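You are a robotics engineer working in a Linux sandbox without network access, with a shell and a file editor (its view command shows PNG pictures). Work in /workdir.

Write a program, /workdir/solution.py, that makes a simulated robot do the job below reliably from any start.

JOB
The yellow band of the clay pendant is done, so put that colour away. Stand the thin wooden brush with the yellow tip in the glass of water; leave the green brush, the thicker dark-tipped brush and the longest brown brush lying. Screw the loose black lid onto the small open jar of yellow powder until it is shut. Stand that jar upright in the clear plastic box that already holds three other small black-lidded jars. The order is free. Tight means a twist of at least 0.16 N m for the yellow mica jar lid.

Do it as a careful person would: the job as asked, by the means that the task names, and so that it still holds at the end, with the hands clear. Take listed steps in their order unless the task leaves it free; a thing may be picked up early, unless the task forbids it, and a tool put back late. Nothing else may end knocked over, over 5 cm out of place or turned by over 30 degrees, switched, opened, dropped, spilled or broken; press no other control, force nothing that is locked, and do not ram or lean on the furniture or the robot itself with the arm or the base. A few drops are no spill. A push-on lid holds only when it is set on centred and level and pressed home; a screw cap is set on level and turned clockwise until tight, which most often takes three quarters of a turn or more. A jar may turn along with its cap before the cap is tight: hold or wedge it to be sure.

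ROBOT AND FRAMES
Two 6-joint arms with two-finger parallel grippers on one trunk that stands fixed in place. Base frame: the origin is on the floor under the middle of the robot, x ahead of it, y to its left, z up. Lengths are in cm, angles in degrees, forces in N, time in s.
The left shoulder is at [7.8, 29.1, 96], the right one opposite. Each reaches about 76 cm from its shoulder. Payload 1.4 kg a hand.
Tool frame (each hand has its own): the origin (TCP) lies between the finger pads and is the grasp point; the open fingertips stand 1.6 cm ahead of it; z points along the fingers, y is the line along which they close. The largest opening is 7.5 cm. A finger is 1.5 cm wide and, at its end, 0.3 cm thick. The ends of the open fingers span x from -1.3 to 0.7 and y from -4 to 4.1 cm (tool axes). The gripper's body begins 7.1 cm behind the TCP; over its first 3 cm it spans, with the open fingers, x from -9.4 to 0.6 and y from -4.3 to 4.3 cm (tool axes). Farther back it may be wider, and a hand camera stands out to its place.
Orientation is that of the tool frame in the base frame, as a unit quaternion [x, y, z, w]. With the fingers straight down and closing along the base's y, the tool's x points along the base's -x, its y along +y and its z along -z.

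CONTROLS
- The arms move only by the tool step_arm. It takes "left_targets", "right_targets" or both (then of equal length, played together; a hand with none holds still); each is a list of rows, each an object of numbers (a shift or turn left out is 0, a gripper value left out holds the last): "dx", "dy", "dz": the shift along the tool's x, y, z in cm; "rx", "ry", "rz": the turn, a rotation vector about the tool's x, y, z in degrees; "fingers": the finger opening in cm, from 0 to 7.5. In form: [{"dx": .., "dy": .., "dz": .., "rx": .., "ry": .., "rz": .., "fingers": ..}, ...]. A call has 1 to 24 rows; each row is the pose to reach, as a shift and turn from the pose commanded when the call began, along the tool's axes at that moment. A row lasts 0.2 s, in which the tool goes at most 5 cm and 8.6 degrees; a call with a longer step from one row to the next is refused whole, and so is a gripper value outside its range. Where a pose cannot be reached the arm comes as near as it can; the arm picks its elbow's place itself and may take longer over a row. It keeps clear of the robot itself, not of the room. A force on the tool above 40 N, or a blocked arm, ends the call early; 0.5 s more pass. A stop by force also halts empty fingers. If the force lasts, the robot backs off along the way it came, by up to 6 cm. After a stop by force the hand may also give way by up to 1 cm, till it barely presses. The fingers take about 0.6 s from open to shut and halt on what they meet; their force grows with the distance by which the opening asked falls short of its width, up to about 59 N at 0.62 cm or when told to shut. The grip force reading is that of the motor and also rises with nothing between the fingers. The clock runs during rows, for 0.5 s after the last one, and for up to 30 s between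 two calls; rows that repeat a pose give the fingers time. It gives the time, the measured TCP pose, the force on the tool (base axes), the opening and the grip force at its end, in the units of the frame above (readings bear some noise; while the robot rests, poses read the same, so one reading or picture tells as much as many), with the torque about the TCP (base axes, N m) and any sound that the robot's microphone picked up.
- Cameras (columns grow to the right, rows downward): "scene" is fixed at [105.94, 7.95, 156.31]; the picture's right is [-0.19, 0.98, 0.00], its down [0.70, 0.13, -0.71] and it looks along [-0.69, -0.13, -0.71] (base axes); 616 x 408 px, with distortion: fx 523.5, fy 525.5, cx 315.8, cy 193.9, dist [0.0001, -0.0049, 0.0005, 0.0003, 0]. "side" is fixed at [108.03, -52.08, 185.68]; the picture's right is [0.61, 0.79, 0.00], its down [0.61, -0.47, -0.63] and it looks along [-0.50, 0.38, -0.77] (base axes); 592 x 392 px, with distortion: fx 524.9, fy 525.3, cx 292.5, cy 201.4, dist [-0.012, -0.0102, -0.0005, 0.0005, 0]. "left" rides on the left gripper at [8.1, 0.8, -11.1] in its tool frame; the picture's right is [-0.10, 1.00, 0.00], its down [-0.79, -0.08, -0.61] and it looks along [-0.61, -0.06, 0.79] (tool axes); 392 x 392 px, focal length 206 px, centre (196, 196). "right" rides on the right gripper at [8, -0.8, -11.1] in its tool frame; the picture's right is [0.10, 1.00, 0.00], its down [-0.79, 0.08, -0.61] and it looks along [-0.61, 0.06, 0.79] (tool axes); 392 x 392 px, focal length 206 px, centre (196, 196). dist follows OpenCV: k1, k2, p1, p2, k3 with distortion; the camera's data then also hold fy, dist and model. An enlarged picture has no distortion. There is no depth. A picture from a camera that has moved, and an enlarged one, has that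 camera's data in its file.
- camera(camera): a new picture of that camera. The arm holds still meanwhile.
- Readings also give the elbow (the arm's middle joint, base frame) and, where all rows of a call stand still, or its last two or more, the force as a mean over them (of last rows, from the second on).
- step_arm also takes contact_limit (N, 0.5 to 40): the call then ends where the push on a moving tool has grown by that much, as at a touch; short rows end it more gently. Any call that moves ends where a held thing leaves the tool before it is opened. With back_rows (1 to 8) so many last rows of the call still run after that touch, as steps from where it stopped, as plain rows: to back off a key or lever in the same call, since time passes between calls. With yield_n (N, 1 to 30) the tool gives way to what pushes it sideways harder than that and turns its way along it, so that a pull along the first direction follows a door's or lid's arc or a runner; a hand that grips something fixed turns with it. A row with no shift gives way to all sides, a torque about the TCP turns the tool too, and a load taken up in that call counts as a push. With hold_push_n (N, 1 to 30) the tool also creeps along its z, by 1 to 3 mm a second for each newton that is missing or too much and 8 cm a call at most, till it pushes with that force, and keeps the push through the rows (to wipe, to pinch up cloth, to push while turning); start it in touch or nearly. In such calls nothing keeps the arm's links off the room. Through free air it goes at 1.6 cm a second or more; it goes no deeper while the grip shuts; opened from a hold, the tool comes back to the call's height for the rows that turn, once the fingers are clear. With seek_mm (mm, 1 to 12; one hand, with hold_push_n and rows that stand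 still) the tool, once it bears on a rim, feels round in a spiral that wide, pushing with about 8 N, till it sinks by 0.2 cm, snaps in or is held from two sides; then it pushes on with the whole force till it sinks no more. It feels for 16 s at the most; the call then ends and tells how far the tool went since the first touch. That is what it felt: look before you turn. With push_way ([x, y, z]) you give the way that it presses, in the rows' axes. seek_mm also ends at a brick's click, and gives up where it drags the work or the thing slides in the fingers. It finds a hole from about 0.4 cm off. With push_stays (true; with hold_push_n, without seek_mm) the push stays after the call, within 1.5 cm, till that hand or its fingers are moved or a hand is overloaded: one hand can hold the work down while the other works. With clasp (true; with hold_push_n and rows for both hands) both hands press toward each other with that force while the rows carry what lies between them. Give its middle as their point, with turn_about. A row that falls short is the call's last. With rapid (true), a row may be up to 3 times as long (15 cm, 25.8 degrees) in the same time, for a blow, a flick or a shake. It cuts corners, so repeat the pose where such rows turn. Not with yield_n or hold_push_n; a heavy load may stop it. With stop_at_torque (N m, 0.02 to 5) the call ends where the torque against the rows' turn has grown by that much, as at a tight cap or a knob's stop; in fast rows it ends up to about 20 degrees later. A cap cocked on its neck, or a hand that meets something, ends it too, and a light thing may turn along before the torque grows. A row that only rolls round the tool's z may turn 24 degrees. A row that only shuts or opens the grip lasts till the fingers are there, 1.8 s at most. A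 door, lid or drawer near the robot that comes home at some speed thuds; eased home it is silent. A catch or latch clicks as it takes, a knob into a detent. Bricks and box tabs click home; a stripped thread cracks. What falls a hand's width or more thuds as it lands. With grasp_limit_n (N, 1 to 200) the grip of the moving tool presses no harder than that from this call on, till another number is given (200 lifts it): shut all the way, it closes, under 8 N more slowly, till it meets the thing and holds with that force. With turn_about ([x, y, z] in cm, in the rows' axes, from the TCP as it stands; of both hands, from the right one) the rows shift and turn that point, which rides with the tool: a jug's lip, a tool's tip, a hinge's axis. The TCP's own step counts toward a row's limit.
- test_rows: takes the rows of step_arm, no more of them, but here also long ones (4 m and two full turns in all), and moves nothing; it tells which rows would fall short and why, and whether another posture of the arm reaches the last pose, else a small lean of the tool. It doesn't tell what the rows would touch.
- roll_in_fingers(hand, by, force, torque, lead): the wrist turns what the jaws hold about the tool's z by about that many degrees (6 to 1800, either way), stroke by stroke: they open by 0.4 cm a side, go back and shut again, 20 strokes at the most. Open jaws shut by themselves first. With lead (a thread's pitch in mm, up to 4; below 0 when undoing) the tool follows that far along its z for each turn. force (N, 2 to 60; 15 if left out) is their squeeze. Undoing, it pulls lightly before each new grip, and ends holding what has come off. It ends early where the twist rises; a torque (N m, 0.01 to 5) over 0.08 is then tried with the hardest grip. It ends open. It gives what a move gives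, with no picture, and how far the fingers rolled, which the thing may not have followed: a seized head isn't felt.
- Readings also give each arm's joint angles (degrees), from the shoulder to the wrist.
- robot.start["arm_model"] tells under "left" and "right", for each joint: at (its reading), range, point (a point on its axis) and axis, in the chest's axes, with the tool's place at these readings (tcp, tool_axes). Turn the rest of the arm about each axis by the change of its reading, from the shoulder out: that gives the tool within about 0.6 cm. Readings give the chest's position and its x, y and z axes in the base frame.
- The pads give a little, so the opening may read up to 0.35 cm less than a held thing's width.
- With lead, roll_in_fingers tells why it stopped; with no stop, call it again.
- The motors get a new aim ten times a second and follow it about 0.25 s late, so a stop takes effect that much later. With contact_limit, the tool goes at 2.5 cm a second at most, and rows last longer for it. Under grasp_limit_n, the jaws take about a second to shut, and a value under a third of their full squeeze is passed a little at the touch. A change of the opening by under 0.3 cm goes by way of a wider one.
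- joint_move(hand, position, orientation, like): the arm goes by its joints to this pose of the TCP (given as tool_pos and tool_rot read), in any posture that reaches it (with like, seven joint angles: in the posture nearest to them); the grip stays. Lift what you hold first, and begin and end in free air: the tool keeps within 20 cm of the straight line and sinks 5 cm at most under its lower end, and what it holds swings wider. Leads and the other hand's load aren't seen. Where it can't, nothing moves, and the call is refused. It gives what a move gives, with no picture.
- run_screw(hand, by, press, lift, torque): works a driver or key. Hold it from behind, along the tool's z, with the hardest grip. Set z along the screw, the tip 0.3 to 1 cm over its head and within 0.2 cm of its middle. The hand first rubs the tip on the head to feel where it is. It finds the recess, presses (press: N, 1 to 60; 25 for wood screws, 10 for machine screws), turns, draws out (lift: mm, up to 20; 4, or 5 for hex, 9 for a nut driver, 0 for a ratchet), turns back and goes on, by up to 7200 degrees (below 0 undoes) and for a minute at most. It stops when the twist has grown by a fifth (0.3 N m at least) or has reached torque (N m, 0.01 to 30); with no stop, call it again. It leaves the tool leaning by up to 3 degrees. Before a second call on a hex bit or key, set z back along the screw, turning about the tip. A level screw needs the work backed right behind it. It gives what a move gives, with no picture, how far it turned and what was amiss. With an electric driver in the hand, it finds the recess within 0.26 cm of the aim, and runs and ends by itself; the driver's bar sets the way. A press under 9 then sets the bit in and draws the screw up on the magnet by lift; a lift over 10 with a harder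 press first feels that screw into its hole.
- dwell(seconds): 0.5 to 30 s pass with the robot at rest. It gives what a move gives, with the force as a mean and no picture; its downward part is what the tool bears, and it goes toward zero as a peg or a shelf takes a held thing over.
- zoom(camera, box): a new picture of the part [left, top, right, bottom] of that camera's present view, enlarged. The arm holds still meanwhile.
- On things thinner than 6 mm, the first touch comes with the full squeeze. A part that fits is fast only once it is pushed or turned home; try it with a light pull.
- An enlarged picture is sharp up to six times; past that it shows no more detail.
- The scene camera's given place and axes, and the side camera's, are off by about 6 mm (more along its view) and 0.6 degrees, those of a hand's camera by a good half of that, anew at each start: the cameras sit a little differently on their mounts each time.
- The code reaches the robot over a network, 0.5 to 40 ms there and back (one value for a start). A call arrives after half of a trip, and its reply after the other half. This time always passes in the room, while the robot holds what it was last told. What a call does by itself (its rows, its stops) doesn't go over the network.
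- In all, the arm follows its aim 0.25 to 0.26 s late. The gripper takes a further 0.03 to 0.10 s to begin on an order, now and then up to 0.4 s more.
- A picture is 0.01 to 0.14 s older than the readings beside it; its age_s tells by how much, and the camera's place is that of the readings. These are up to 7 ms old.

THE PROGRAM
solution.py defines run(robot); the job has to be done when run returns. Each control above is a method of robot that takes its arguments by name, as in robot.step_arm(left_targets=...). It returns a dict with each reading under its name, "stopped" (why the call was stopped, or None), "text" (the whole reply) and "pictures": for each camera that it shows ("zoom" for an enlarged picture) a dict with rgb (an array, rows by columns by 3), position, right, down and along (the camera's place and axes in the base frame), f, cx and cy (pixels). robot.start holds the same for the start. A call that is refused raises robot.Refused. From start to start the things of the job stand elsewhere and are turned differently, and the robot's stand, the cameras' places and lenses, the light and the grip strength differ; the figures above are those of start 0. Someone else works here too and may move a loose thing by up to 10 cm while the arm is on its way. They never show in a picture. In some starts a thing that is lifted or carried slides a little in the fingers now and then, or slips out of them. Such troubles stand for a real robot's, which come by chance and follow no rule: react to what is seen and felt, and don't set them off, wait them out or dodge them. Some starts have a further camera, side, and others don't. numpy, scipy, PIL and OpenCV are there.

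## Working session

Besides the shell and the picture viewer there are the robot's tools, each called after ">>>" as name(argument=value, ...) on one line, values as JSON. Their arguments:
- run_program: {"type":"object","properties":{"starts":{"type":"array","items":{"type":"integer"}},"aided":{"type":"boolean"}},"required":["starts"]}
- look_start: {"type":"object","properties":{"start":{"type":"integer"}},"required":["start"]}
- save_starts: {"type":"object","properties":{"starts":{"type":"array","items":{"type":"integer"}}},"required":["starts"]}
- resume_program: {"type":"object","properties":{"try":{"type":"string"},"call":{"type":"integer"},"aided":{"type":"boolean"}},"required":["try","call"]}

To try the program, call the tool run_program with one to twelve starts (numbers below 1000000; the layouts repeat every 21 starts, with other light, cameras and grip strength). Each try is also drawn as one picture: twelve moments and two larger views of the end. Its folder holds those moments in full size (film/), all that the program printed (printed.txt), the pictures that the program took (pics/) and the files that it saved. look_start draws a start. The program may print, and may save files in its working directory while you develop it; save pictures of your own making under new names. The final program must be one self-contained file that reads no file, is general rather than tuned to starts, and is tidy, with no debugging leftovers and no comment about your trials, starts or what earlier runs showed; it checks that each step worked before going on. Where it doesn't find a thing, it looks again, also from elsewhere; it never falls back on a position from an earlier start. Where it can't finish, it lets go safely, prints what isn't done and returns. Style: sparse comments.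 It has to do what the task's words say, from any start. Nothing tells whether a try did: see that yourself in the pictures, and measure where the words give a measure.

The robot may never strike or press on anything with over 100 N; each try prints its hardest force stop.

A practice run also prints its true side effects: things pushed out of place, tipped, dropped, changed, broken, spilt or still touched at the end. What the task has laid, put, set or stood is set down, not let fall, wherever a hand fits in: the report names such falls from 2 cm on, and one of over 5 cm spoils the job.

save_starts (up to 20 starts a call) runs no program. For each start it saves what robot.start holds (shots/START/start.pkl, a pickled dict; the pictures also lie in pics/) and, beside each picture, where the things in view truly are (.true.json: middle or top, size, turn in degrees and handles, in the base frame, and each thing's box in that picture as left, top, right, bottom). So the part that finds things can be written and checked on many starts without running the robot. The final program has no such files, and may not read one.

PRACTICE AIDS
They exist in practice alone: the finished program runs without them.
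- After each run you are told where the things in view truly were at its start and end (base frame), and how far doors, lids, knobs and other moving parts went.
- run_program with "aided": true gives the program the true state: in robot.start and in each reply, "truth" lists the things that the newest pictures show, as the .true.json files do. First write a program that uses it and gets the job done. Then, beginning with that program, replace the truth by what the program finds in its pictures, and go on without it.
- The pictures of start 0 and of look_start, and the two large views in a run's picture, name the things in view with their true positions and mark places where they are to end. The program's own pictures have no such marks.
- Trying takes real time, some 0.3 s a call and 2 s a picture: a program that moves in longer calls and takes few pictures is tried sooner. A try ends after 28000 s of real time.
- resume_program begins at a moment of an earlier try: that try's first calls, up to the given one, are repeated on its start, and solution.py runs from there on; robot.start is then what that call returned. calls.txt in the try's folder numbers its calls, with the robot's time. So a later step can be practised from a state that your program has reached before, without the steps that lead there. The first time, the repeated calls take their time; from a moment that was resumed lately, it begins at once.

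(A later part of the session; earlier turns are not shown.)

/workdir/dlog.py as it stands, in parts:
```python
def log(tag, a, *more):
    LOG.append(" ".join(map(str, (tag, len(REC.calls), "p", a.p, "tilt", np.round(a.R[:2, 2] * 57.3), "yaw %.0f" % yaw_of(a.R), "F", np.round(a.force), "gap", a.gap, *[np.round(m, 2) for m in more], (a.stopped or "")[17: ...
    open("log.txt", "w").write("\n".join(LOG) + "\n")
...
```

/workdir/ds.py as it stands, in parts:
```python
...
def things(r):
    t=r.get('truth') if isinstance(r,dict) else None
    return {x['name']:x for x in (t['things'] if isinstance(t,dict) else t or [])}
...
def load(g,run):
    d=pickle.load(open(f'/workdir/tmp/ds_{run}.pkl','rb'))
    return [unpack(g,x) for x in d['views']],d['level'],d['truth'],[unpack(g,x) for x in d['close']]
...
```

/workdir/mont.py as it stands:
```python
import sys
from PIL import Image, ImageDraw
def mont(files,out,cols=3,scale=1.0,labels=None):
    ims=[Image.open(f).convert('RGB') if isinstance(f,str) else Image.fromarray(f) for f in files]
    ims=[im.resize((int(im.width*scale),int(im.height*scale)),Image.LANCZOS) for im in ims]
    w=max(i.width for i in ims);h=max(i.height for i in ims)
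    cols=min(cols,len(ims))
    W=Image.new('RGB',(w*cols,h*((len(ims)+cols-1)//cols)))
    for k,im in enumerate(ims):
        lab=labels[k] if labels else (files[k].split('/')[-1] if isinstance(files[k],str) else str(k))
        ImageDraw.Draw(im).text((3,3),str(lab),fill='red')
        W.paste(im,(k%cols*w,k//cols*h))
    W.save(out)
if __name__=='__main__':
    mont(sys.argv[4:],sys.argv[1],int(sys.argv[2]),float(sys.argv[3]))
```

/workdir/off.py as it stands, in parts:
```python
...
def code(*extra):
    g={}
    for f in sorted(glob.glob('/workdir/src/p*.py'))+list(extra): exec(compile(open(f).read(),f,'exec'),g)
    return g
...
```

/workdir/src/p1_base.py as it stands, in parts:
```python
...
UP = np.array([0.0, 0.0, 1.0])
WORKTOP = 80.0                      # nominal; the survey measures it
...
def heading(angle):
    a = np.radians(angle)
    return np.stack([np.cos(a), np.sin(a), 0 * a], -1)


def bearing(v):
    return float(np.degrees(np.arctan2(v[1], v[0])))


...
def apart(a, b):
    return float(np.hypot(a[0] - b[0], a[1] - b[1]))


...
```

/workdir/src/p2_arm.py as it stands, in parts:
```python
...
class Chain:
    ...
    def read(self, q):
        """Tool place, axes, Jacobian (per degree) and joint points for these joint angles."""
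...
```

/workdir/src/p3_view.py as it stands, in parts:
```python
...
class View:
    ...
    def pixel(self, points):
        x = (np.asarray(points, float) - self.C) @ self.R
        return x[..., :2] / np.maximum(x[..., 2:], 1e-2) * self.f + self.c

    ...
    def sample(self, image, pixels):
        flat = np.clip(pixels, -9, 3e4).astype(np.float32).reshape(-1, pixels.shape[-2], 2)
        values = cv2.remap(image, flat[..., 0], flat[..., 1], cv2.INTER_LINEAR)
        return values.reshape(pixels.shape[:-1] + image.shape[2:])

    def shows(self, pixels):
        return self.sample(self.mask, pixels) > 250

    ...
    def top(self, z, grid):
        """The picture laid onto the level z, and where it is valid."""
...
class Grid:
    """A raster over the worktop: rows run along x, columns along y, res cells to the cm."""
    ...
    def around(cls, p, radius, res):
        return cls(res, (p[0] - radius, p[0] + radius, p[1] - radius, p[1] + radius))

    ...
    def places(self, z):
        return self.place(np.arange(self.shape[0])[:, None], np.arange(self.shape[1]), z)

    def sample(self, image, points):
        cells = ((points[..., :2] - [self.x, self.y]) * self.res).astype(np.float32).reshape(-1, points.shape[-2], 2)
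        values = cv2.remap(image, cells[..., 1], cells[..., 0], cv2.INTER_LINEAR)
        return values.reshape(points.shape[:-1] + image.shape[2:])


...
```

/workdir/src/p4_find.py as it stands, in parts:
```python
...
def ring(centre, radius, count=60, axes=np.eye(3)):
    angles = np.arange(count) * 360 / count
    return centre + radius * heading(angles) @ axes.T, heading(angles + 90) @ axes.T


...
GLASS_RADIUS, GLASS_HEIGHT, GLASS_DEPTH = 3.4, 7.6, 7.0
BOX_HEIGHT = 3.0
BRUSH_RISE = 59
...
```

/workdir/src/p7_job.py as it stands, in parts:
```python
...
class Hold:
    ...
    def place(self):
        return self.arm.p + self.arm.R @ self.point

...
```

View /workdir/tmp/m.png

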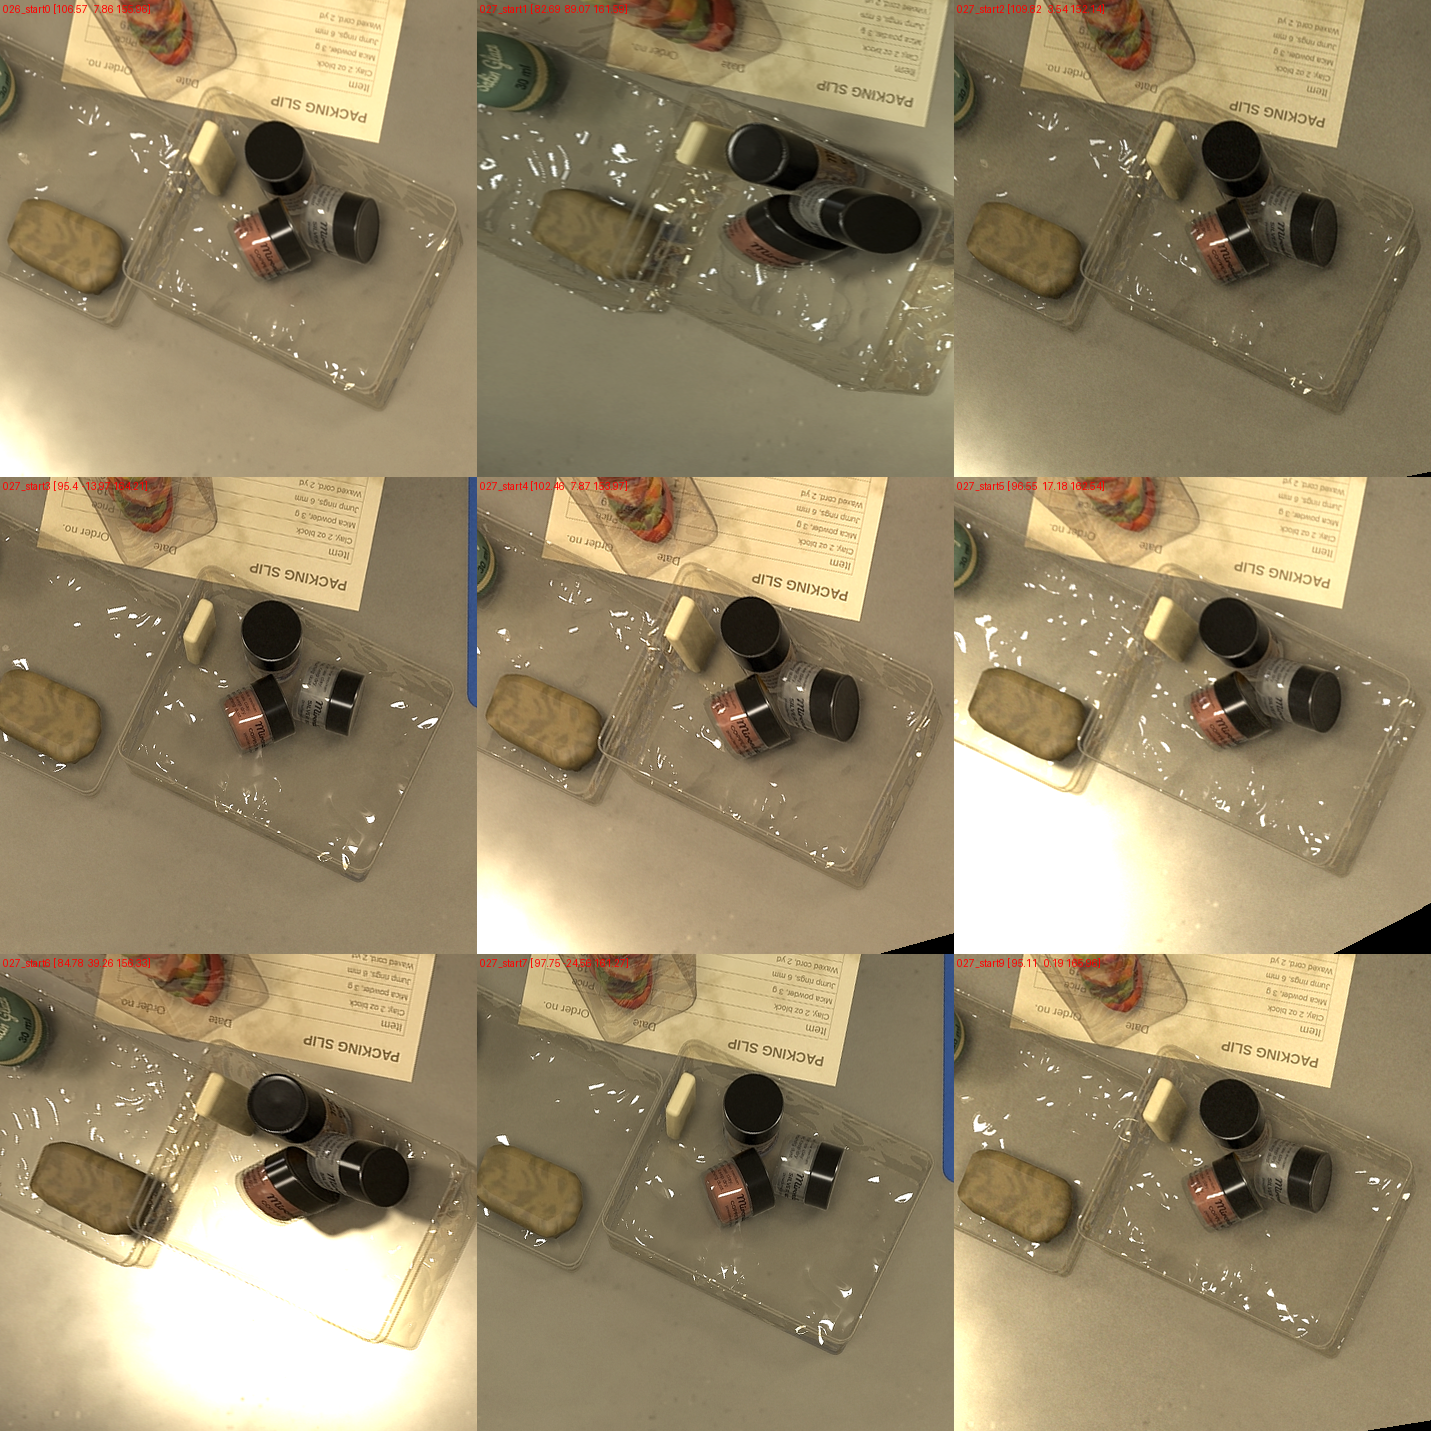

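```bash
cd /workdir && cat > src/p6_things.py <<'EOF'
# ---------------------------------------------------------------- finding things

def covered(views, margin=0.0):
    """The part of the searched area that the scene camera's view (the first) shows."""
    grid = Grid(1)
    row, column, rows, columns = cv2.boundingRect(np.uint8(views[0].top(WORKTOP, grid)[1].T))
    return grid.x + row, grid.x + row + rows - 1, grid.y + column, grid.y + column + columns - 1


def merged(views, z, grid):
    """The median of the views laid onto the level z."""
    tops = [view.top(z, grid) for view in views]
    stack = np.sort([np.where(valid[..., None], rgb, np.uint8(255)) for rgb, valid in tops], 0)
    count = np.sum([valid for _, valid in tops], 0)[None, ..., None]
    middle = [np.take_along_axis(stack, k, 0)[0] for k in (np.maximum(count - 1, 0) // 2, count // 2 % len(views))]
    return np.mean(middle, 0, dtype=np.float32)


def edge_field(views, z, grid):
    """The edges that the views agree on at the level z, as complex numbers with twice the angle of their normals."""
    total, count = np.zeros(grid.shape, np.complex64), np.zeros(grid.shape, np.float32)
    for view in views:
        rgb, valid = view.top(z, grid)
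        valid = cv2.erode(np.uint8(valid), np.ones((5, 5))) > 0
        if valid.any():
            tone = cv2.GaussianBlur(np.log(rgb.astype(np.float32) + 12), (0, 0), 0.6)
            a, b = cv2.Sobel(tone, -1, 0, 1), cv2.Sobel(tone, -1, 1, 0)
            aa, bb, ab = (cv2.GaussianBlur(m @ np.ones(3, np.float32), (0, 0), 0.8) for m in (a * a, b * b, a * b))
            total += valid * (aa - bb + 2j * ab) / (aa + bb + 3 * np.median((aa + bb)[valid]) + 1e-3)
            count += valid
    return total / (count + 1)


def peaks(score, grid, z, spacing, count):
    size = 2 * int(spacing * grid.res) + 1
    rows, columns = np.nonzero((score == cv2.dilate(score, np.ones((size, size)))) & (score > 0))
    order = np.argsort(-score[rows, columns])[:count]
    return list(zip(score[rows, columns][order], grid.place(rows[order], columns[order], z)))


def circles(views, z, radius, count=12):
    """The likeliest centres of a circle on the level z, with their scores."""
    grid = Grid(8, covered(views))
    field, steps = edge_field(views, z, grid), np.arange(-int(radius + 1) * 8, int(radius + 1) * 8 + 1) / 8
    offset = steps[:, None] + 1j * steps
    kernel = np.exp(-((np.abs(offset) - radius) / 0.12) ** 2 + 2j * np.angle(offset))
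    score = sum(cv2.filter2D(np.float32(part(field)), -1, part(kernel)) for part in (np.real, np.imag)) / np.abs(kernel).sum()
    return peaks(score, grid, z, 1.0, count)


def yellowness(rgb):
    r, g, b = np.moveaxis(np.asarray(rgb, np.float32) + 6, -1, 0)
    return np.clip((np.minimum(r, g) - b) / np.maximum(r, g) * 5 - 2, 0, 1) * np.clip(4 - np.abs(np.log(r / g) - 0.1) * 12, 0, 1)


def colours(views, points):
    """Per view that shows most of these points, their colours."""
    seen = [(view, view.pixel(points)) for view in views]
    return [view.sample(view.rgb, pixels)[view.shows(pixels)] for view, pixels in seen if view.shows(pixels).mean() > 0.6]
EOF
cat > t5.py <<'EOF'
import off,ds,numpy as np,cv2,sys,time
from mont import mont
g=off.code();globals().update({k:v for k,v in g.items() if not k.startswith('__')})
def near(T,p):
    k=min((k for k in T if 'size' in T[k]),key=lambda k:apart(T[k].get('centre',T[k].get('top')),p));d=apart(T[k].get('centre',T[k].get('top')),p)
    return f'{k[:11]}/{d:.1f}' if d<2.5 else '-'
for run in ds.RUNS:
    views,level,T,close=ds.load(g,run);print(run)
    for name,z,r in (('lid',1.55,1.77),('jar',3.35,1.5),('closed',3.7,1.77),('glass',7.7,3.3)):
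        t=time.time();c=circles(views,level+z,r,5)
        print('  ',name,' '.join(f'{s:.2f}:{near(T,p)}' for s,p in c))
print(time.time()-t)
EOF
python3 t5.py
```

```text
026_start0
   lid 0.57:yellow mica/0.1 0.52:yellow mica/0.4 0.30:bead pot li/1.5 0.30:- 0.28:-
   jar 0.75:yellow mica/0.1 0.61:green mica /0.0 0.55:pink mica j/0.1 0.50:gold mica j/0.2 0.41:purple mica/0.4
   closed 0.69:green mica /0.1 0.64:pink mica j/0.4 0.53:gold mica j/0.2 0.50:yellow mica/0.4 0.40:purple mica/0.2
   glass 0.45:water cup/0.1 0.21:- 0.20:- 0.19:- 0.18:-
027_start1
   lid 0.66:yellow mica/0.1 0.58:yellow mica/0.0 0.34:purple mica/1.9 0.33:pink mica j/1.3 0.32:bead pot li/1.3
   jar 0.78:yellow mica/0.1 0.66:pink mica j/0.1 0.62:green mica /0.3 0.58:gold mica j/0.1 0.53:purple mica/0.2
   closed 0.67:pink mica j/0.3 0.57:green mica /0.2 0.57:purple mica/0.2 0.56:yellow mica/0.4 0.53:gold mica j/0.4
   glass 0.45:brush water/0.2 0.25:- 0.21:- 0.21:- 0.20:-
027_start2
   lid 0.68:yellow mica/0.2 0.55:yellow mica/0.2 0.32:bead pot li/1.5 0.32:pink mica j/1.8 0.29:-
   jar 0.75:yellow mica/0.1 0.60:pink mica j/0.1 0.57:green mica /0.1 0.47:gold mica j/0.1 0.44:purple mica/0.3
   closed 0.64:pink mica j/0.4 0.58:green mica /0.3 0.52:yellow mica/0.5 0.50:purple mica/0.3 0.48:gold mica j/0.4
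   glass 0.43:brush water/0.1 0.17:- 0.17:- 0.17:- 0.17:-
027_start3
   lid 0.61:yellow mica/0.0 0.60:yellow mica/0.3 0.38:pink mica j/2.1 0.32:purple mica/1.5 0.29:glaze pot l/2.1
   jar 0.74:yellow mica/0.1 0.63:pink mica j/0.3 0.62:green mica /0.3 0.48:gold mica j/0.5 0.37:purple mica/0.2
   closed 0.68:green mica /0.0 0.61:pink mica j/0.1 0.60:gold mica j/0.1 0.46:yellow mica/0.3 0.43:purple mica/0.4
   glass 0.46:brush water/0.0 0.20:- 0.18:- 0.17:- 0.17:-
027_start4
   lid 0.60:yellow mica/0.1 0.55:yellow mica/0.0 0.30:pink mica j/0.5 0.30:bead pot li/1.4 0.29:purple mica/0.1
   jar 0.78:yellow mica/0.0 0.65:pink mica j/0.1 0.59:green mica /0.1 0.49:purple mica/0.1 0.47:gold mica j/0.1
   closed 0.67:pink mica j/0.2 0.65:green mica /0.1 0.54:gold mica j/0.3 0.54:purple mica/0.1 0.53:yellow mica/0.4
   glass 0.45:brush water/0.1 0.21:- 0.15:- 0.15:- 0.15:-
027_start5
   lid 0.63:yellow mica/0.2 0.53:yellow mica/0.4 0.39:pink mica j/1.9 0.33:bead pot li/1.5 0.30:-
   jar 0.72:yellow mica/0.2 0.61:pink mica j/0.2 0.57:green mica /0.0 0.50:gold mica j/0.2 0.46:purple mica/0.1
   closed 0.67:pink mica j/0.3 0.60:green mica /0.3 0.55:yellow mica/0.4 0.54:purple mica/0.3 0.49:gold mica j/0.3
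   glass 0.44:water cup/0.1 0.18:- 0.18:- 0.16:- 0.15:glitter pot/1.2
027_start6
   lid 0.68:yellow mica/0.3 0.60:yellow mica/0.2 0.34:pink mica j/0.9 0.30:bead pot li/1.5 0.30:-
   jar 0.77:yellow mica/0.3 0.61:green mica /0.2 0.60:pink mica j/0.2 0.56:gold mica j/0.1 0.26:purple mica/0.1
   closed 0.67:pink mica j/0.4 0.62:green mica /0.3 0.57:yellow mica/0.5 0.54:gold mica j/0.4 0.39:-
   glass 0.47:brush water/0.2 0.18:- 0.16:- 0.16:- 0.15:-
027_start7
   lid 0.60:yellow mica/0.2 0.54:yellow mica/0.1 0.31:bead pot li/1.5 0.29:- 0.28:-
   jar 0.75:yellow mica/0.1 0.65:pink mica j/0.0 0.63:green mica /0.2 0.48:gold mica j/0.2 0.47:purple mica/0.1
   closed 0.59:pink mica j/0.4 0.56:green mica /0.4 0.50:yellow mica/0.5 0.47:purple mica/0.4 0.45:gold mica j/0.5
   glass 0.48:brush water/0.1 0.21:- 0.20:- 0.18:- 0.17:-
027_start9
   lid 0.66:yellow mica/0.2 0.49:yellow mica/0.5 0.31:bead pot li/1.2 0.30:- 0.29:copper mica/1.6
   jar 0.74:yellow mica/0.2 0.54:green mica /0.5 0.50:pink mica j/0.6 0.43:gold mica j/0.6 0.41:purple mica/0.6
   closed 0.72:pink mica j/0.3 0.70:green mica /0.1 0.56:gold mica j/0.1 0.56:yellow mica/0.4 0.56:purple mica/0.2
   glass 0.49:water cup/0.1 0.18:yellow mica/2.2 0.18:- 0.17:- 0.17:clay scrap/2.0
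0.2579619884490967
```

```bash
cd /workdir && cat > t5.py <<'EOF'
import off,ds,numpy as np,cv2,sys,time
from mont import mont
g=off.code();globals().update({k:v for k,v in g.items() if not k.startswith('__')})
views,level,T,close=ds.load(g,sys.argv[1])
mont([v.rgb for v in close],'tmp/m.png',4,1,[v.n for v in close])
EOF
python3 t5.py 027_start6
```

```text
(no output)
```

View /workdir/tmp/m.png

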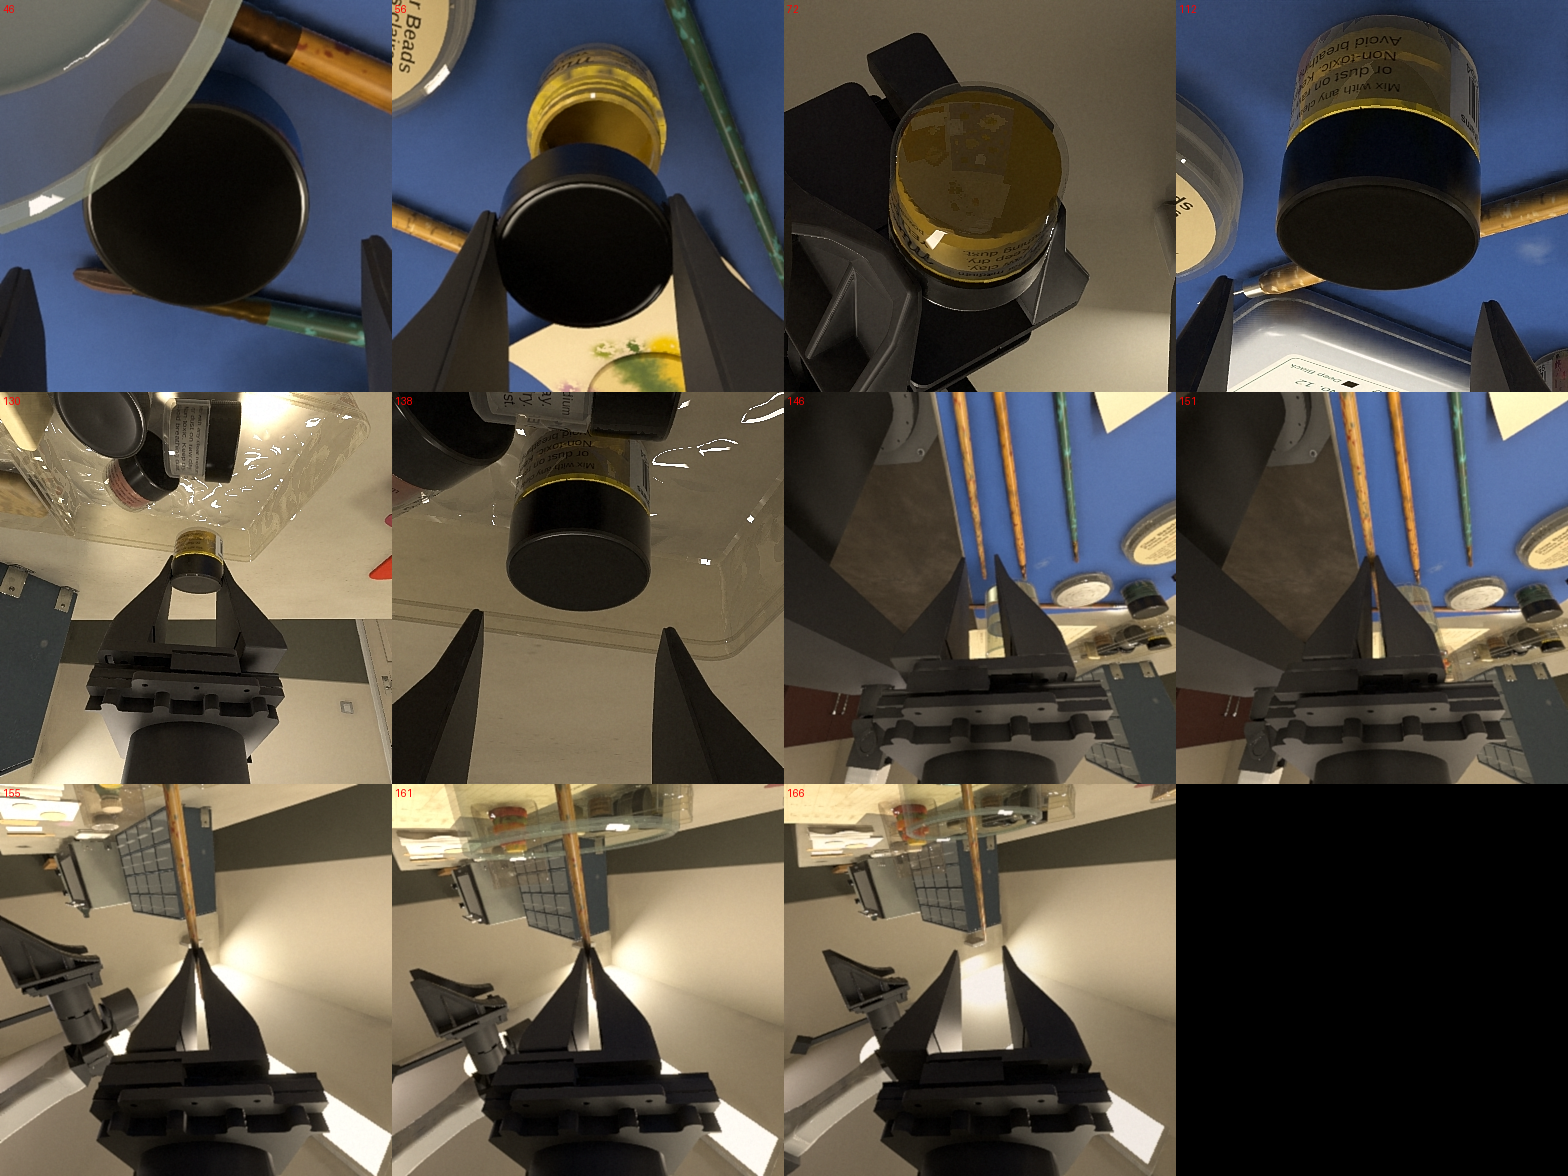

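```bash
cd /workdir && cat > t5.py <<'EOF'
import off,ds,numpy as np,cv2,sys,time
from mont import mont
g=off.code();globals().update({k:v for k,v in g.items() if not k.startswith('__')})
ims=[];lab=[]
for run in ds.RUNS:
    views,level,T,close=ds.load(g,run)
    c=np.array(T['clear pigment box']['top'])
    grid=Grid.around(c+[0,-3,0],15,10)
    f=edge_field(views,level+3.6,grid)
    a=(f*np.exp(-2j*np.radians(-116))).real
    im=np.uint8(np.clip(np.dstack([a,-a,-a])*2.2,0,1)*255)
    for sx in(-1,1):
        for sy in(-1,1):
            p=c+8.2*sx*heading(-116)+6.2*sy*heading(-26);cv2.circle(im,(int((p[1]-grid.y)*10),int((p[0]-grid.x)*10)),2,(255,255,0),-1)
    ims.append(im);lab.append(run)
mont(ims,'tmp/m.png',3,1.4,lab)
EOF
python3 t5.py
```

```text
(no output)
```

View /workdir/tmp/m.png

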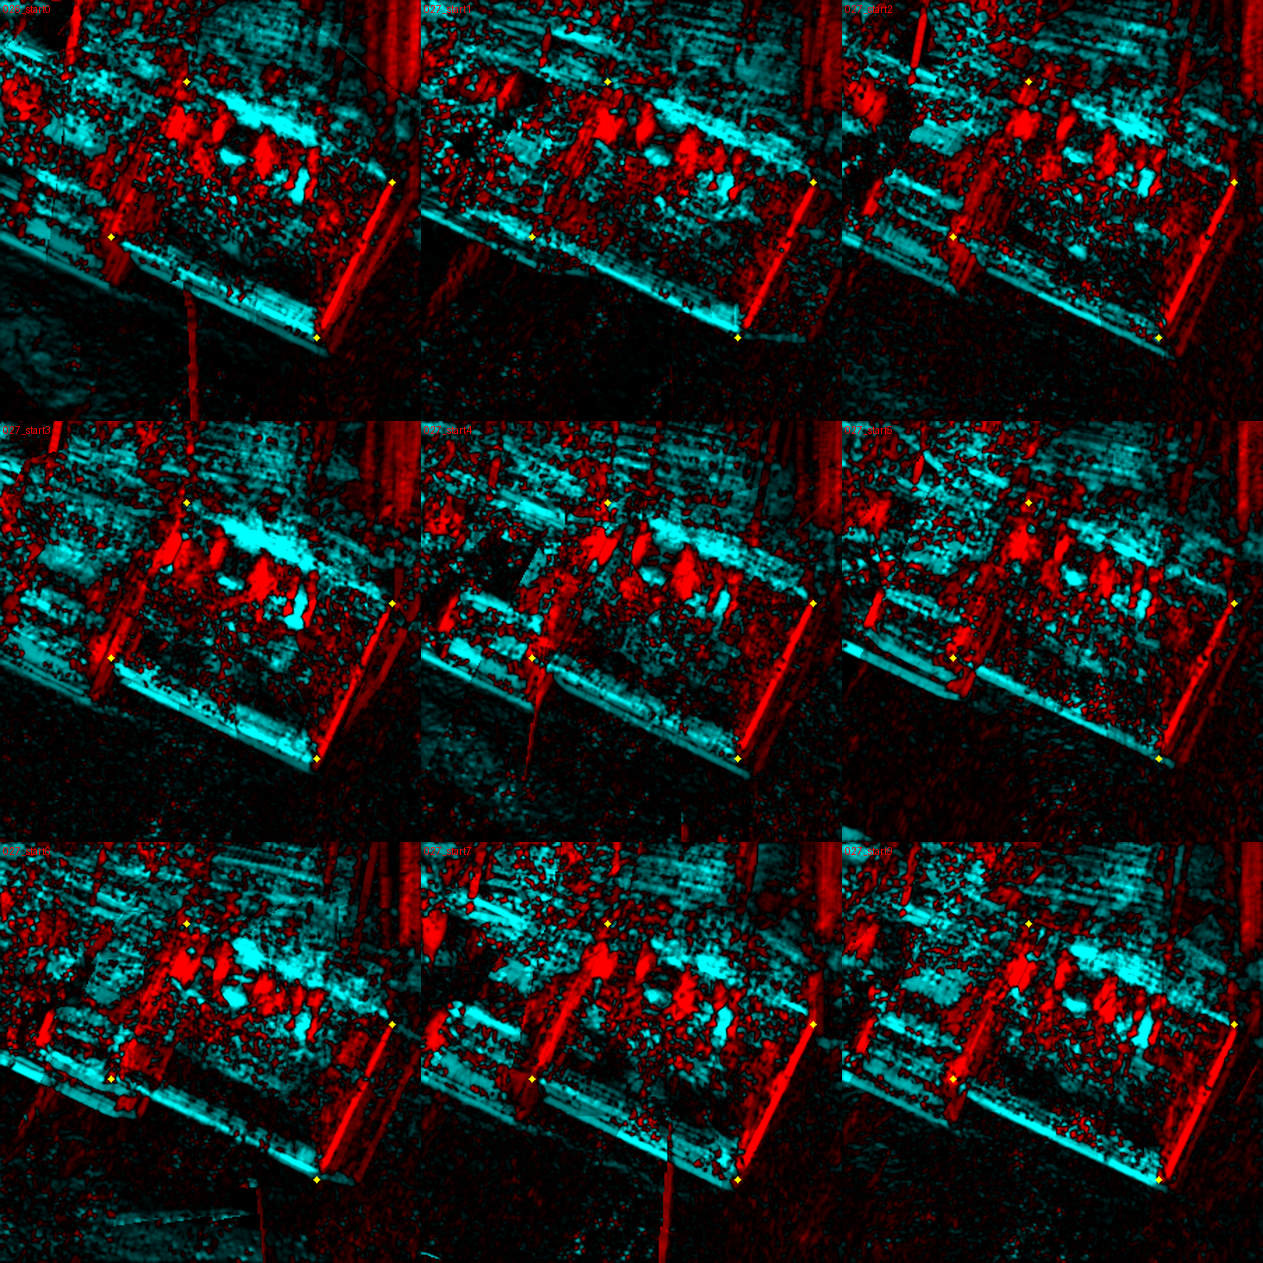

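```bash
cd /workdir && cat >> src/p6_things.py <<'EOF'


def disc(centre, radii):
    return np.concatenate([ring(centre, radius, 20)[0] for radius in radii])


def is_black(views, top):
    """Whether the disc of a lid is dark; in some views it may glare."""
    shades = [np.median(rgb.max(1)) for rgb in colours(views, disc(top, (0.5, 0.9, 1.3)))]
    return np.percentile(shades or [255], 30)


def is_yellow(views, points):
    return np.median([yellowness(rgb).mean() for rgb in colours(views, points)] or [0])


def find_box(views, level):
    """The corners of the clear box's rim: the best rectangle around a heap of black things."""
    coarse, fine = Grid(3, covered(views)), Grid(10, covered(views))
    dark = np.float32(merged(views, level + 2.5, coarse).max(2) < 65)
    field = edge_field(views, level + BOX_HEIGHT, fine)
    field = cv2.GaussianBlur(np.dstack([field.real, field.imag]).astype(np.float32), (0, 0), 2)
    best, found = 0.0, None
    for _, heap in peaks(cv2.GaussianBlur(dark, (0, 0), 7) - cv2.GaussianBlur(dark, (0, 0), 18), coarse, level + BOX_HEIGHT, 5, 8):
        centres = Grid.around(heap, 4.5, 3).places(heap[2]).reshape(-1, 1, 1, 3)
        for yaw in range(0, 180, 2):
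            corners = np.array([(1, 1), (1, -1), (-1, -1), (-1, 1)]) * BOX_SIZE / 2 @ heading(np.array([yaw, yaw + 90]))
            sides = np.linspace(corners, np.roll(corners, -1, 0), 16, axis=1)[:, 1:-1]
            along = fine.sample(field, (centres + sides).reshape(len(centres), -1, 3)) @ heading(2 * yaw)[:2]
            along = along.reshape(-1, 4, 14).mean(2) * [1, -1, 1, -1]
            score = np.maximum(along, 0).prod(1) ** 0.25
            if score.max() > best:
                best, found = score.max(), centres[score.argmax(), 0] + corners
    return best, found
EOF
sed -i 's/^BOX_HEIGHT = 3.0/BOX_HEIGHT, BOX_SIZE = 3.6, np.array([15.9, 11.9])/' src/p4_find.py
cat > t5.py <<'EOF'
import off,ds,numpy as np,cv2,sys,time
from mont import mont
g=off.code();globals().update({k:v for k,v in g.items() if not k.startswith('__')})
def near(T,p):
    k=min((k for k in T if 'size' in T[k]),key=lambda k:apart(T[k].get('centre',T[k].get('top')),p));d=apart(T[k].get('centre',T[k].get('top')),p)
    return f'{k[:5]}' if d<2.5 else '-'
for run in ds.RUNS:
    views,level,T,close=ds.load(g,run)
    t=time.time();s,c=find_box(views,level);c0=np.array(T['clear pigment box']['top'])
    print(run,round(s,2),c.mean(0)-c0,bearing(c[0]-c[3]),round(time.time()-t,1))
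    for name,z,r in (('lid',1.55,1.77),('jar',3.35,1.5)):
        c=circles(views,level+z,r,4)
        print('  ',name,' '.join(f'{s:.2f}:{near(T,p)}:b{is_black(views,p):.0f}:y{is_yellow(views,disc(p-0.3*UP,(1.2,1.5))):.2f}' for s,p in c))
EOF
python3 t5.py
```

```text
026_start0 0.22 [-0.07  0.1   3.47] 64.0 1.4
   lid 0.57:yello:b50:y0.00 0.52:yello:b113:y0.64 0.30:bead :b230:y0.00 0.30:-:b250:y0.00
   jar 0.75:yello:b79:y0.41 0.61:green:b29:y0.00 0.55:pink :b39:y0.00 0.50:gold :b34:y0.00
027_start1 0.24 [-0.07  0.43  3.6 ] 64.0 1.5
   lid 0.66:yello:b33:y0.00 0.58:yello:b108:y0.57 0.34:purpl:b42:y0.00 0.33:pink :b37:y0.00
   jar 0.78:yello:b65:y0.42 0.66:pink :b34:y0.00 0.62:green:b28:y0.00 0.58:gold :b34:y0.00
027_start2 0.13 [-12.4   22.43   3.45] 76.0 1.4
   lid 0.68:yello:b42:y0.00 0.55:yello:b100:y0.58 0.32:bead :b219:y0.00 0.32:pink :b39:y0.00
   jar 0.75:yello:b76:y0.46 0.60:pink :b36:y0.00 0.57:green:b38:y0.00 0.47:gold :b37:y0.00
027_start3 0.19 [-0.07  0.1   3.31] 65.99999999999999 1.5
   lid 0.61:yello:b37:y0.00 0.60:yello:b101:y0.46 0.38:pink :b41:y0.00 0.32:purpl:b38:y0.00
   jar 0.74:yello:b85:y0.44 0.63:pink :b40:y0.00 0.62:green:b33:y0.00 0.48:gold :b36:y0.00
027_start4 0.21 [-0.07  0.1   3.48] 64.0 1.4
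   lid 0.60:yello:b40:y0.00 0.55:yello:b86:y0.56 0.30:pink :b29:y0.00 0.30:bead :b185:y0.00
   jar 0.78:yello:b60:y0.40 0.65:pink :b34:y0.00 0.59:green:b24:y0.00 0.49:purpl:b37:y0.00
027_start5 0.19 [-0.07  0.1   3.44] 64.0 1.4
   lid 0.63:yello:b41:y0.00 0.53:yello:b110:y0.62 0.39:pink :b41:y0.00 0.33:bead :b210:y0.00
   jar 0.72:yello:b73:y0.50 0.61:pink :b36:y0.00 0.57:green:b31:y0.00 0.50:gold :b34:y0.00
027_start6 0.02 [-35.07   8.43   3.69] 54.000000000000014 1.4
   lid 0.68:yello:b38:y0.00 0.60:yello:b115:y0.44 0.34:pink :b39:y0.00 0.30:bead :b217:y0.00
   jar 0.77:yello:b83:y0.47 0.61:green:b33:y0.00 0.60:pink :b38:y0.00 0.56:gold :b43:y0.00
027_start7 0.2 [-0.4   0.1   3.57] 65.99999999999999 1.4
   lid 0.60:yello:b37:y0.00 0.54:yello:b112:y0.53 0.31:bead :b193:y0.00 0.29:-:b81:y0.00
   jar 0.75:yello:b71:y0.33 0.65:pink :b36:y0.00 0.63:green:b28:y0.00 0.48:gold :b29:y0.00
027_start9 0.19 [0.27 0.1  3.33] 62.000000000000014 1.4
   lid 0.66:yello:b41:y0.00 0.49:yello:b105:y0.60 0.31:bead :b199:y0.00 0.30:-:b224:y0.00
   jar 0.74:yello:b69:y0.60 0.54:green:b26:y0.00 0.50:pink :b36:y0.00 0.43:gold :b32:y0.00
```

```bash
cd /workdir && cat > t6.py <<'EOF'
import off,ds,numpy as np,cv2,sys,time
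from mont import mont
g=off.code();globals().update({k:v for k,v in g.items() if not k.startswith('__')})
ims=[]
for run in ['027_start2','027_start6','027_start1']:
    views,level,T,close=ds.load(g,run)
    gr=Grid(6,covered(views));ims.append(merged(views,level+2.5,gr).astype(np.uint8))
    tops=[v.top(level+2.5,gr) for v in views]
    d=[]
    for rgb,valid in tops:
        b=rgb.max(2);ref=np.percentile(b[valid],60)
        d.append(valid*(b<0.42*ref))
    ims.append(np.uint8(255*np.sum(d,0)/(np.sum([t[1] for t in tops],0)+1)))
mont(ims,'tmp/m.png',2,1.2)
EOF
python3 t6.py
```

```text
(no output)
```

View /workdir/tmp/m.png

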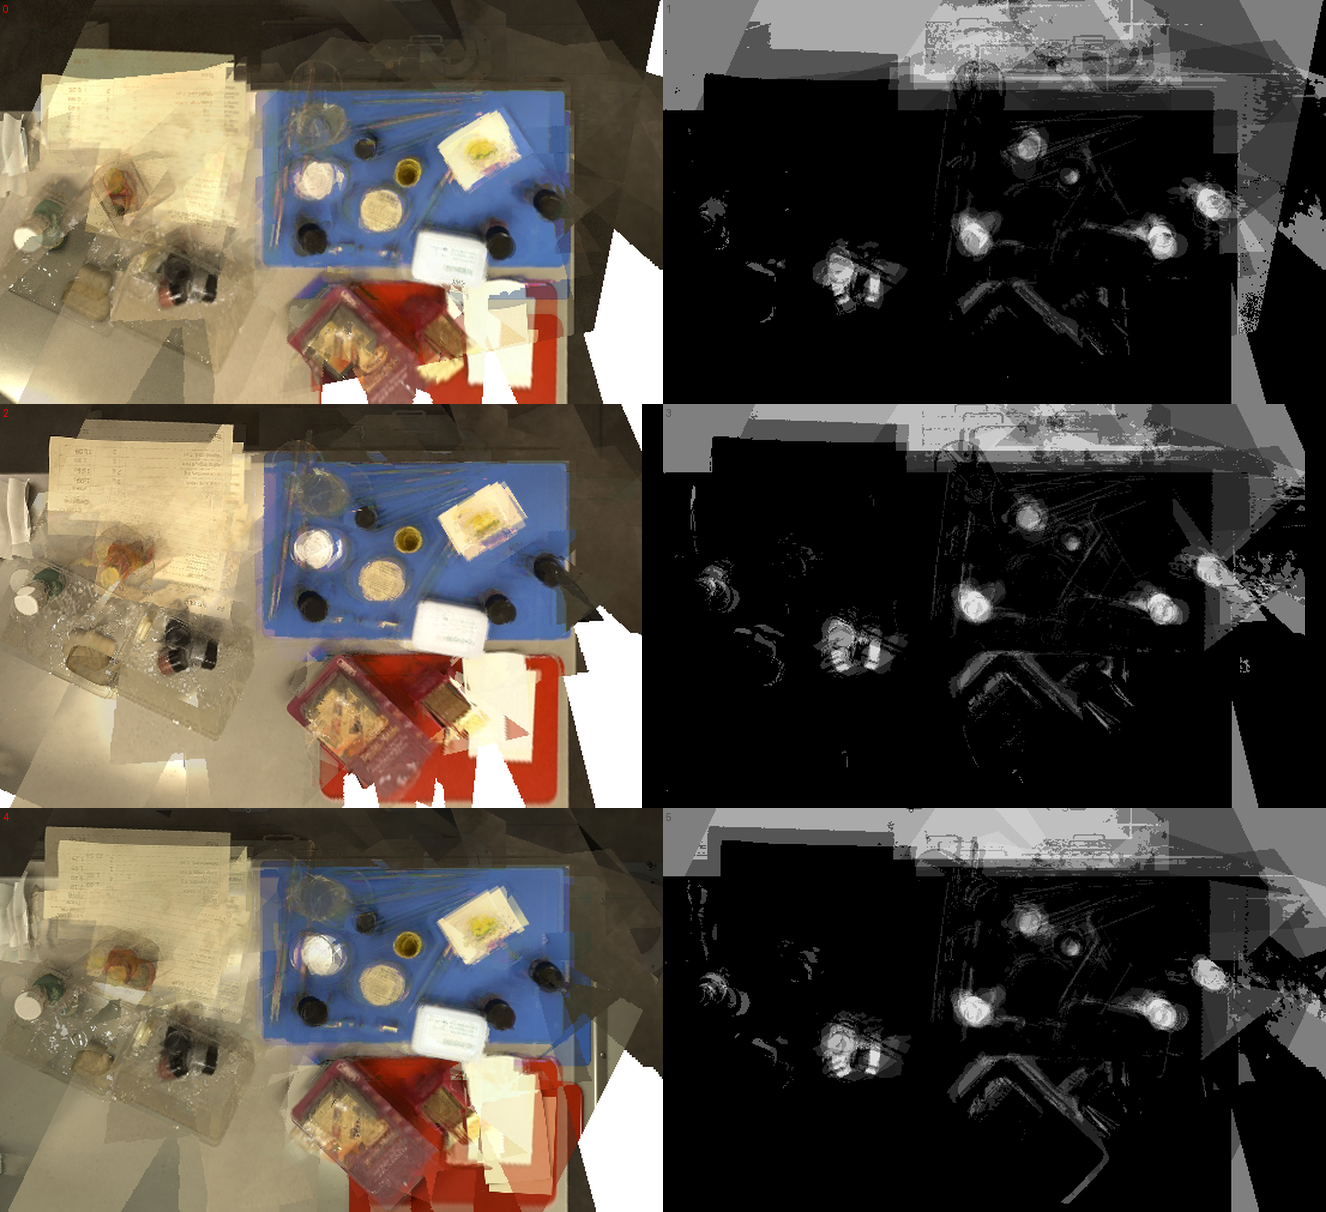

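```bash
cd /workdir && python3 - <<'EOF'
s=open('src/p6_things.py').read()
s=s[:s.index('def find_box')]
s+='''def darkness(views, z, grid):
    """For each cell of the level z, the part of the views that show something black there."""
    tops = [(rgb.max(2), valid) for rgb, valid in (view.top(z, grid) for view in views) if valid.any()]
    votes = sum(valid & (shade < 0.42 * np.percentile(shade[valid], 65)) for shade, valid in tops)
    return np.float32(votes / (sum(valid for _, valid in tops) + 0.5))


def find_box(views, level):
    """The corners of the clear box's rim: the best rectangle around a heap of black things."""
    coarse, fine = Grid(3, covered(views)), Grid(10, covered(views))
    dark = cv2.morphologyEx(darkness(views, level + 2.5, coarse), cv2.MORPH_TOPHAT, np.ones((19, 19)))
    heaps = cv2.filter2D(dark, -1, np.float32(cv2.getStructuringElement(cv2.MORPH_ELLIPSE, (29, 29)))) / coarse.res ** 2
    field = edge_field(views, level + BOX_HEIGHT, fine)
    field = cv2.GaussianBlur(np.dstack([field.real, field.imag]).astype(np.float32), (0, 0), 2)
    best, found = 0.0, None;out=[]
    for area, heap in peaks(cv2.GaussianBlur(heaps, (0, 0), 3), coarse, level + BOX_HEIGHT, 5, 12):
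        centres = Grid.around(heap, 4.5, 3).places(heap[2]).reshape(-1, 1, 1, 3);b=0
        for yaw in range(0, 180, 2):
            corners = np.array([(1, 1), (1, -1), (-1, -1), (-1, 1)]) * BOX_SIZE / 2 @ heading(np.array([yaw, yaw + 90]))
            sides = np.linspace(corners, np.roll(corners, -1, 0), 16, axis=1)[:, 1:-1]
            along = fine.sample(field, (centres + sides).reshape(len(centres), -1, 3)) @ heading(2 * yaw)[:2]
            along = along.reshape(-1, 4, 14).mean(2) * [1, -1, 1, -1]
            score = np.maximum(along, 0).prod(1) ** 0.25;b=max(b,score.max())
            if score.max() > best:
                best, found = score.max(), centres[score.argmax(), 0] + corners
        out.append(f'{area:.0f}@{heap[0]:.0f},{heap[1]:.0f}:{b:.2f}')
    print(' '.join(out))
    return best, found
'''
open('src/p6_things.py','w').write(s)
EOF
cat > t5.py <<'EOF'
import off,ds,numpy as np,cv2,sys,time
g=off.code();globals().update({k:v for k,v in g.items() if not k.startswith('__')})
for run in ds.RUNS:
    views,level,T,close=ds.load(g,run)
    t=time.time();s,c=find_box(views,level);c0=np.array(T['clear pigment box']['top'])
    print(run,round(s,2),c0,c.mean(0)-c0,round(bearing(c[0]-c[3])),round(time.time()-t,1))
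EOF
python3 t5.py
```

```text
30@58,46:0.02 26@60,-15:0.22 20@29,21:0.03 19@55,2:0.14 18@55,27:0.10 18@22,-29:0.02 17@30,-1:0.03 10@43,11:0.13 4@52,-32:0.09 3@78,-46:0.00 1@77,-20:0.02
026_start0 0.22 [ 63.9 -15.6  80.1] [-0.07  0.1   3.47] 64 1.8
28@47,33:0.09 26@56,-20:0.24 20@78,34:0.00 20@22,-29:0.01 19@49,-2:0.14 19@22,12:0.03 12@39,7:0.12 11@27,-10:0.02 8@61,8:0.09 7@47,-37:0.09 3@78,12:0.04 0@78,-33:0.00
027_start1 0.24 [ 58.9 -20.6  80.1] [-0.07  0.43  3.6 ] 64 1.9
28@54,38:0.02 25@78,35:0.00 23@61,-20:0.16 22@22,5:0.03 21@33,46:0.00 17@29,20:0.01 17@55,22:0.11 17@54,-2:0.14 10@44,7:0.11 5@65,8:0.10 4@52,-38:0.09 3@22,-33:0.01
027_start2 0.16 [ 63.9 -20.6  80.1] [-0.07  0.43  3.45] 64 1.9
35@60,43:0.03 25@61,-15:0.19 23@22,18:0.01 23@29,3:0.03 18@55,2:0.13 12@43,11:0.11 9@67,17:0.07 8@33,44:0.02 6@22,46:0.00 3@52,-35:0.10 2@33,-38:0.02 2@23,-33:0.00
027_start3 0.19 [ 63.9 -15.6  80.1] [-0.07  0.1   3.31] 66 1.9
36@48,40:0.01 34@78,35:0.00 25@56,-20:0.21 19@25,15:0.01 19@22,-22:0.01 18@49,-3:0.14 18@50,22:0.10 17@22,39:0.00 17@25,-5:0.02 11@39,7:0.12 8@31,-46:0.02 4@47,-38:0.10
027_start4 0.21 [ 58.9 -20.6  80.1] [-0.07  0.1   3.48] 64 1.9
39@51,41:0.01 29@78,35:0.00 25@60,-20:0.19 25@34,-46:0.02 19@31,41:0.00 18@29,13:0.05 18@22,14:0.01 18@55,22:0.10 16@54,-3:0.15 13@31,-6:0.04 11@44,6:0.11 10@22,-33:0.01
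027_start5 0.19 [ 63.9 -20.6  80.1] [-0.07  0.1   3.44] 64 2.0
37@47,34:0.05 24@31,43:0.00 23@56,-20:0.23 21@24,8:0.09 20@22,-11:0.02 19@78,34:0.00 19@49,-3:0.14 11@38,7:0.12 6@47,-38:0.06 2@35,-46:0.01
027_start6 0.23 [ 58.9 -20.6  80.1] [-0.4   0.43  3.69] 64 1.7
35@59,38:0.04 23@60,-20:0.20 19@28,-4:0.03 19@22,13:0.01 18@55,22:0.08 17@78,35:0.01 16@54,-2:0.15 15@35,46:0.01 10@44,6:0.10 7@24,-34:0.01 6@65,8:0.12 2@52,-39:0.09
027_start7 0.2 [ 63.9 -20.6  80.1] [-0.4   0.1   3.57] 66 1.9
38@48,38:0.02 34@33,46:0.01 27@62,39:0.04 26@32,-46:0.01 25@30,20:0.02 24@61,-20:0.19 20@56,23:0.12 19@26,-29:0.01 18@30,-9:0.03 17@55,-2:0.16 16@78,35:0.00 11@44,6:0.10
027_start9 0.19 [ 63.9 -20.6  80.1] [0.27 0.1  3.33] 62 1.9
```

```bash
cd /workdir && cat > t6.py <<'EOF'
import off,ds,numpy as np,cv2,sys,time
g=off.code();globals().update({k:v for k,v in g.items() if not k.startswith('__')})
for run in ds.RUNS:
    views,level,T,close=ds.load(g,run)
    fine=Grid(10);f=edge_field(views,level+BOX_HEIGHT,fine);f0=edge_field(views,level+0.2,fine)
    F=[cv2.GaussianBlur(np.dstack([x.real,x.imag]).astype(np.float32),(0,0),s) for x,s in((f,2),(f,1.2),(f0,2))]
    res=[]
    for heap in (np.array(T['clear pigment box']['top'])+[-3,0,0],np.array(T['yellow mica jar']['centre'])+[9,-13,0],np.array(T['yellow mica jar']['centre'])+[-2,-5,0]):
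        centres=Grid.around(heap,4.5,3).places(0).reshape(-1,1,1,3);b=np.zeros(5)
        for yaw in range(0,180,2):
            def al(k,grow=0):
                corners=np.array([(1,1),(1,-1),(-1,-1),(-1,1)])*(BOX_SIZE/2+grow)@heading(np.array([yaw,yaw+90]))
                sides=np.linspace(corners,np.roll(corners,-1,0),16,axis=1)[:,1:-1]
                return (fine.sample(F[k],(centres+sides).reshape(len(centres),-1,3))@heading(2*yaw)[:2]).reshape(-1,4,14)*np.array([1,-1,1,-1])[:,None]
            a=al(0);o=al(0,1.5);a0=al(2,-0.5)
            gm=lambda x:(np.maximum(x,0).prod(1)**.25).max()
            b=np.maximum(b,[gm(a.mean(2)),gm(np.percentile(a,30,axis=2)),gm(a.mean(2)-0.5*np.abs(o).mean(2)),gm(np.clip(a,-1,0.15).mean(2)),gm(np.clip(a,-1,0.2).mean(2)+np.clip(a0,-1,0.2).mean(2))])
        res.append(b)
    print(run,res[0],res[0]/np.maximum(res[1],res[2]))
EOF
python3 t6.py
```

```text
026_start0 [0.21 0.14 0.16 0.13 0.26] [1.48 1.64 2.93 1.35 1.17]
027_start1 [0.25 0.2  0.22 0.14 0.27] [2.14 2.3  3.57 1.66 1.46]
027_start2 [0.16 0.11 0.1  0.11 0.19] [1.18 1.81 2.18 1.37 1.03]
027_start3 [0.2  0.11 0.16 0.12 0.23] [1.58 1.39 2.81 1.43 1.17]
027_start4 [0.22 0.17 0.17 0.14 0.27] [1.49 2.02 3.44 1.49 1.46]
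027_start5 [0.18 0.14 0.15 0.12 0.2 ] [1.19 1.63 3.06 1.25 1.05]
027_start6 [0.23 0.18 0.2  0.14 0.27] [1.88 2.17 3.49 1.5  1.55]
027_start7 [0.19 0.16 0.15 0.12 0.23] [1.24 1.9  2.27 1.29 1.3 ]
027_start9 [0.18 0.14 0.15 0.12 0.2 ] [1.13 1.51 2.3  1.25 1.04]
```

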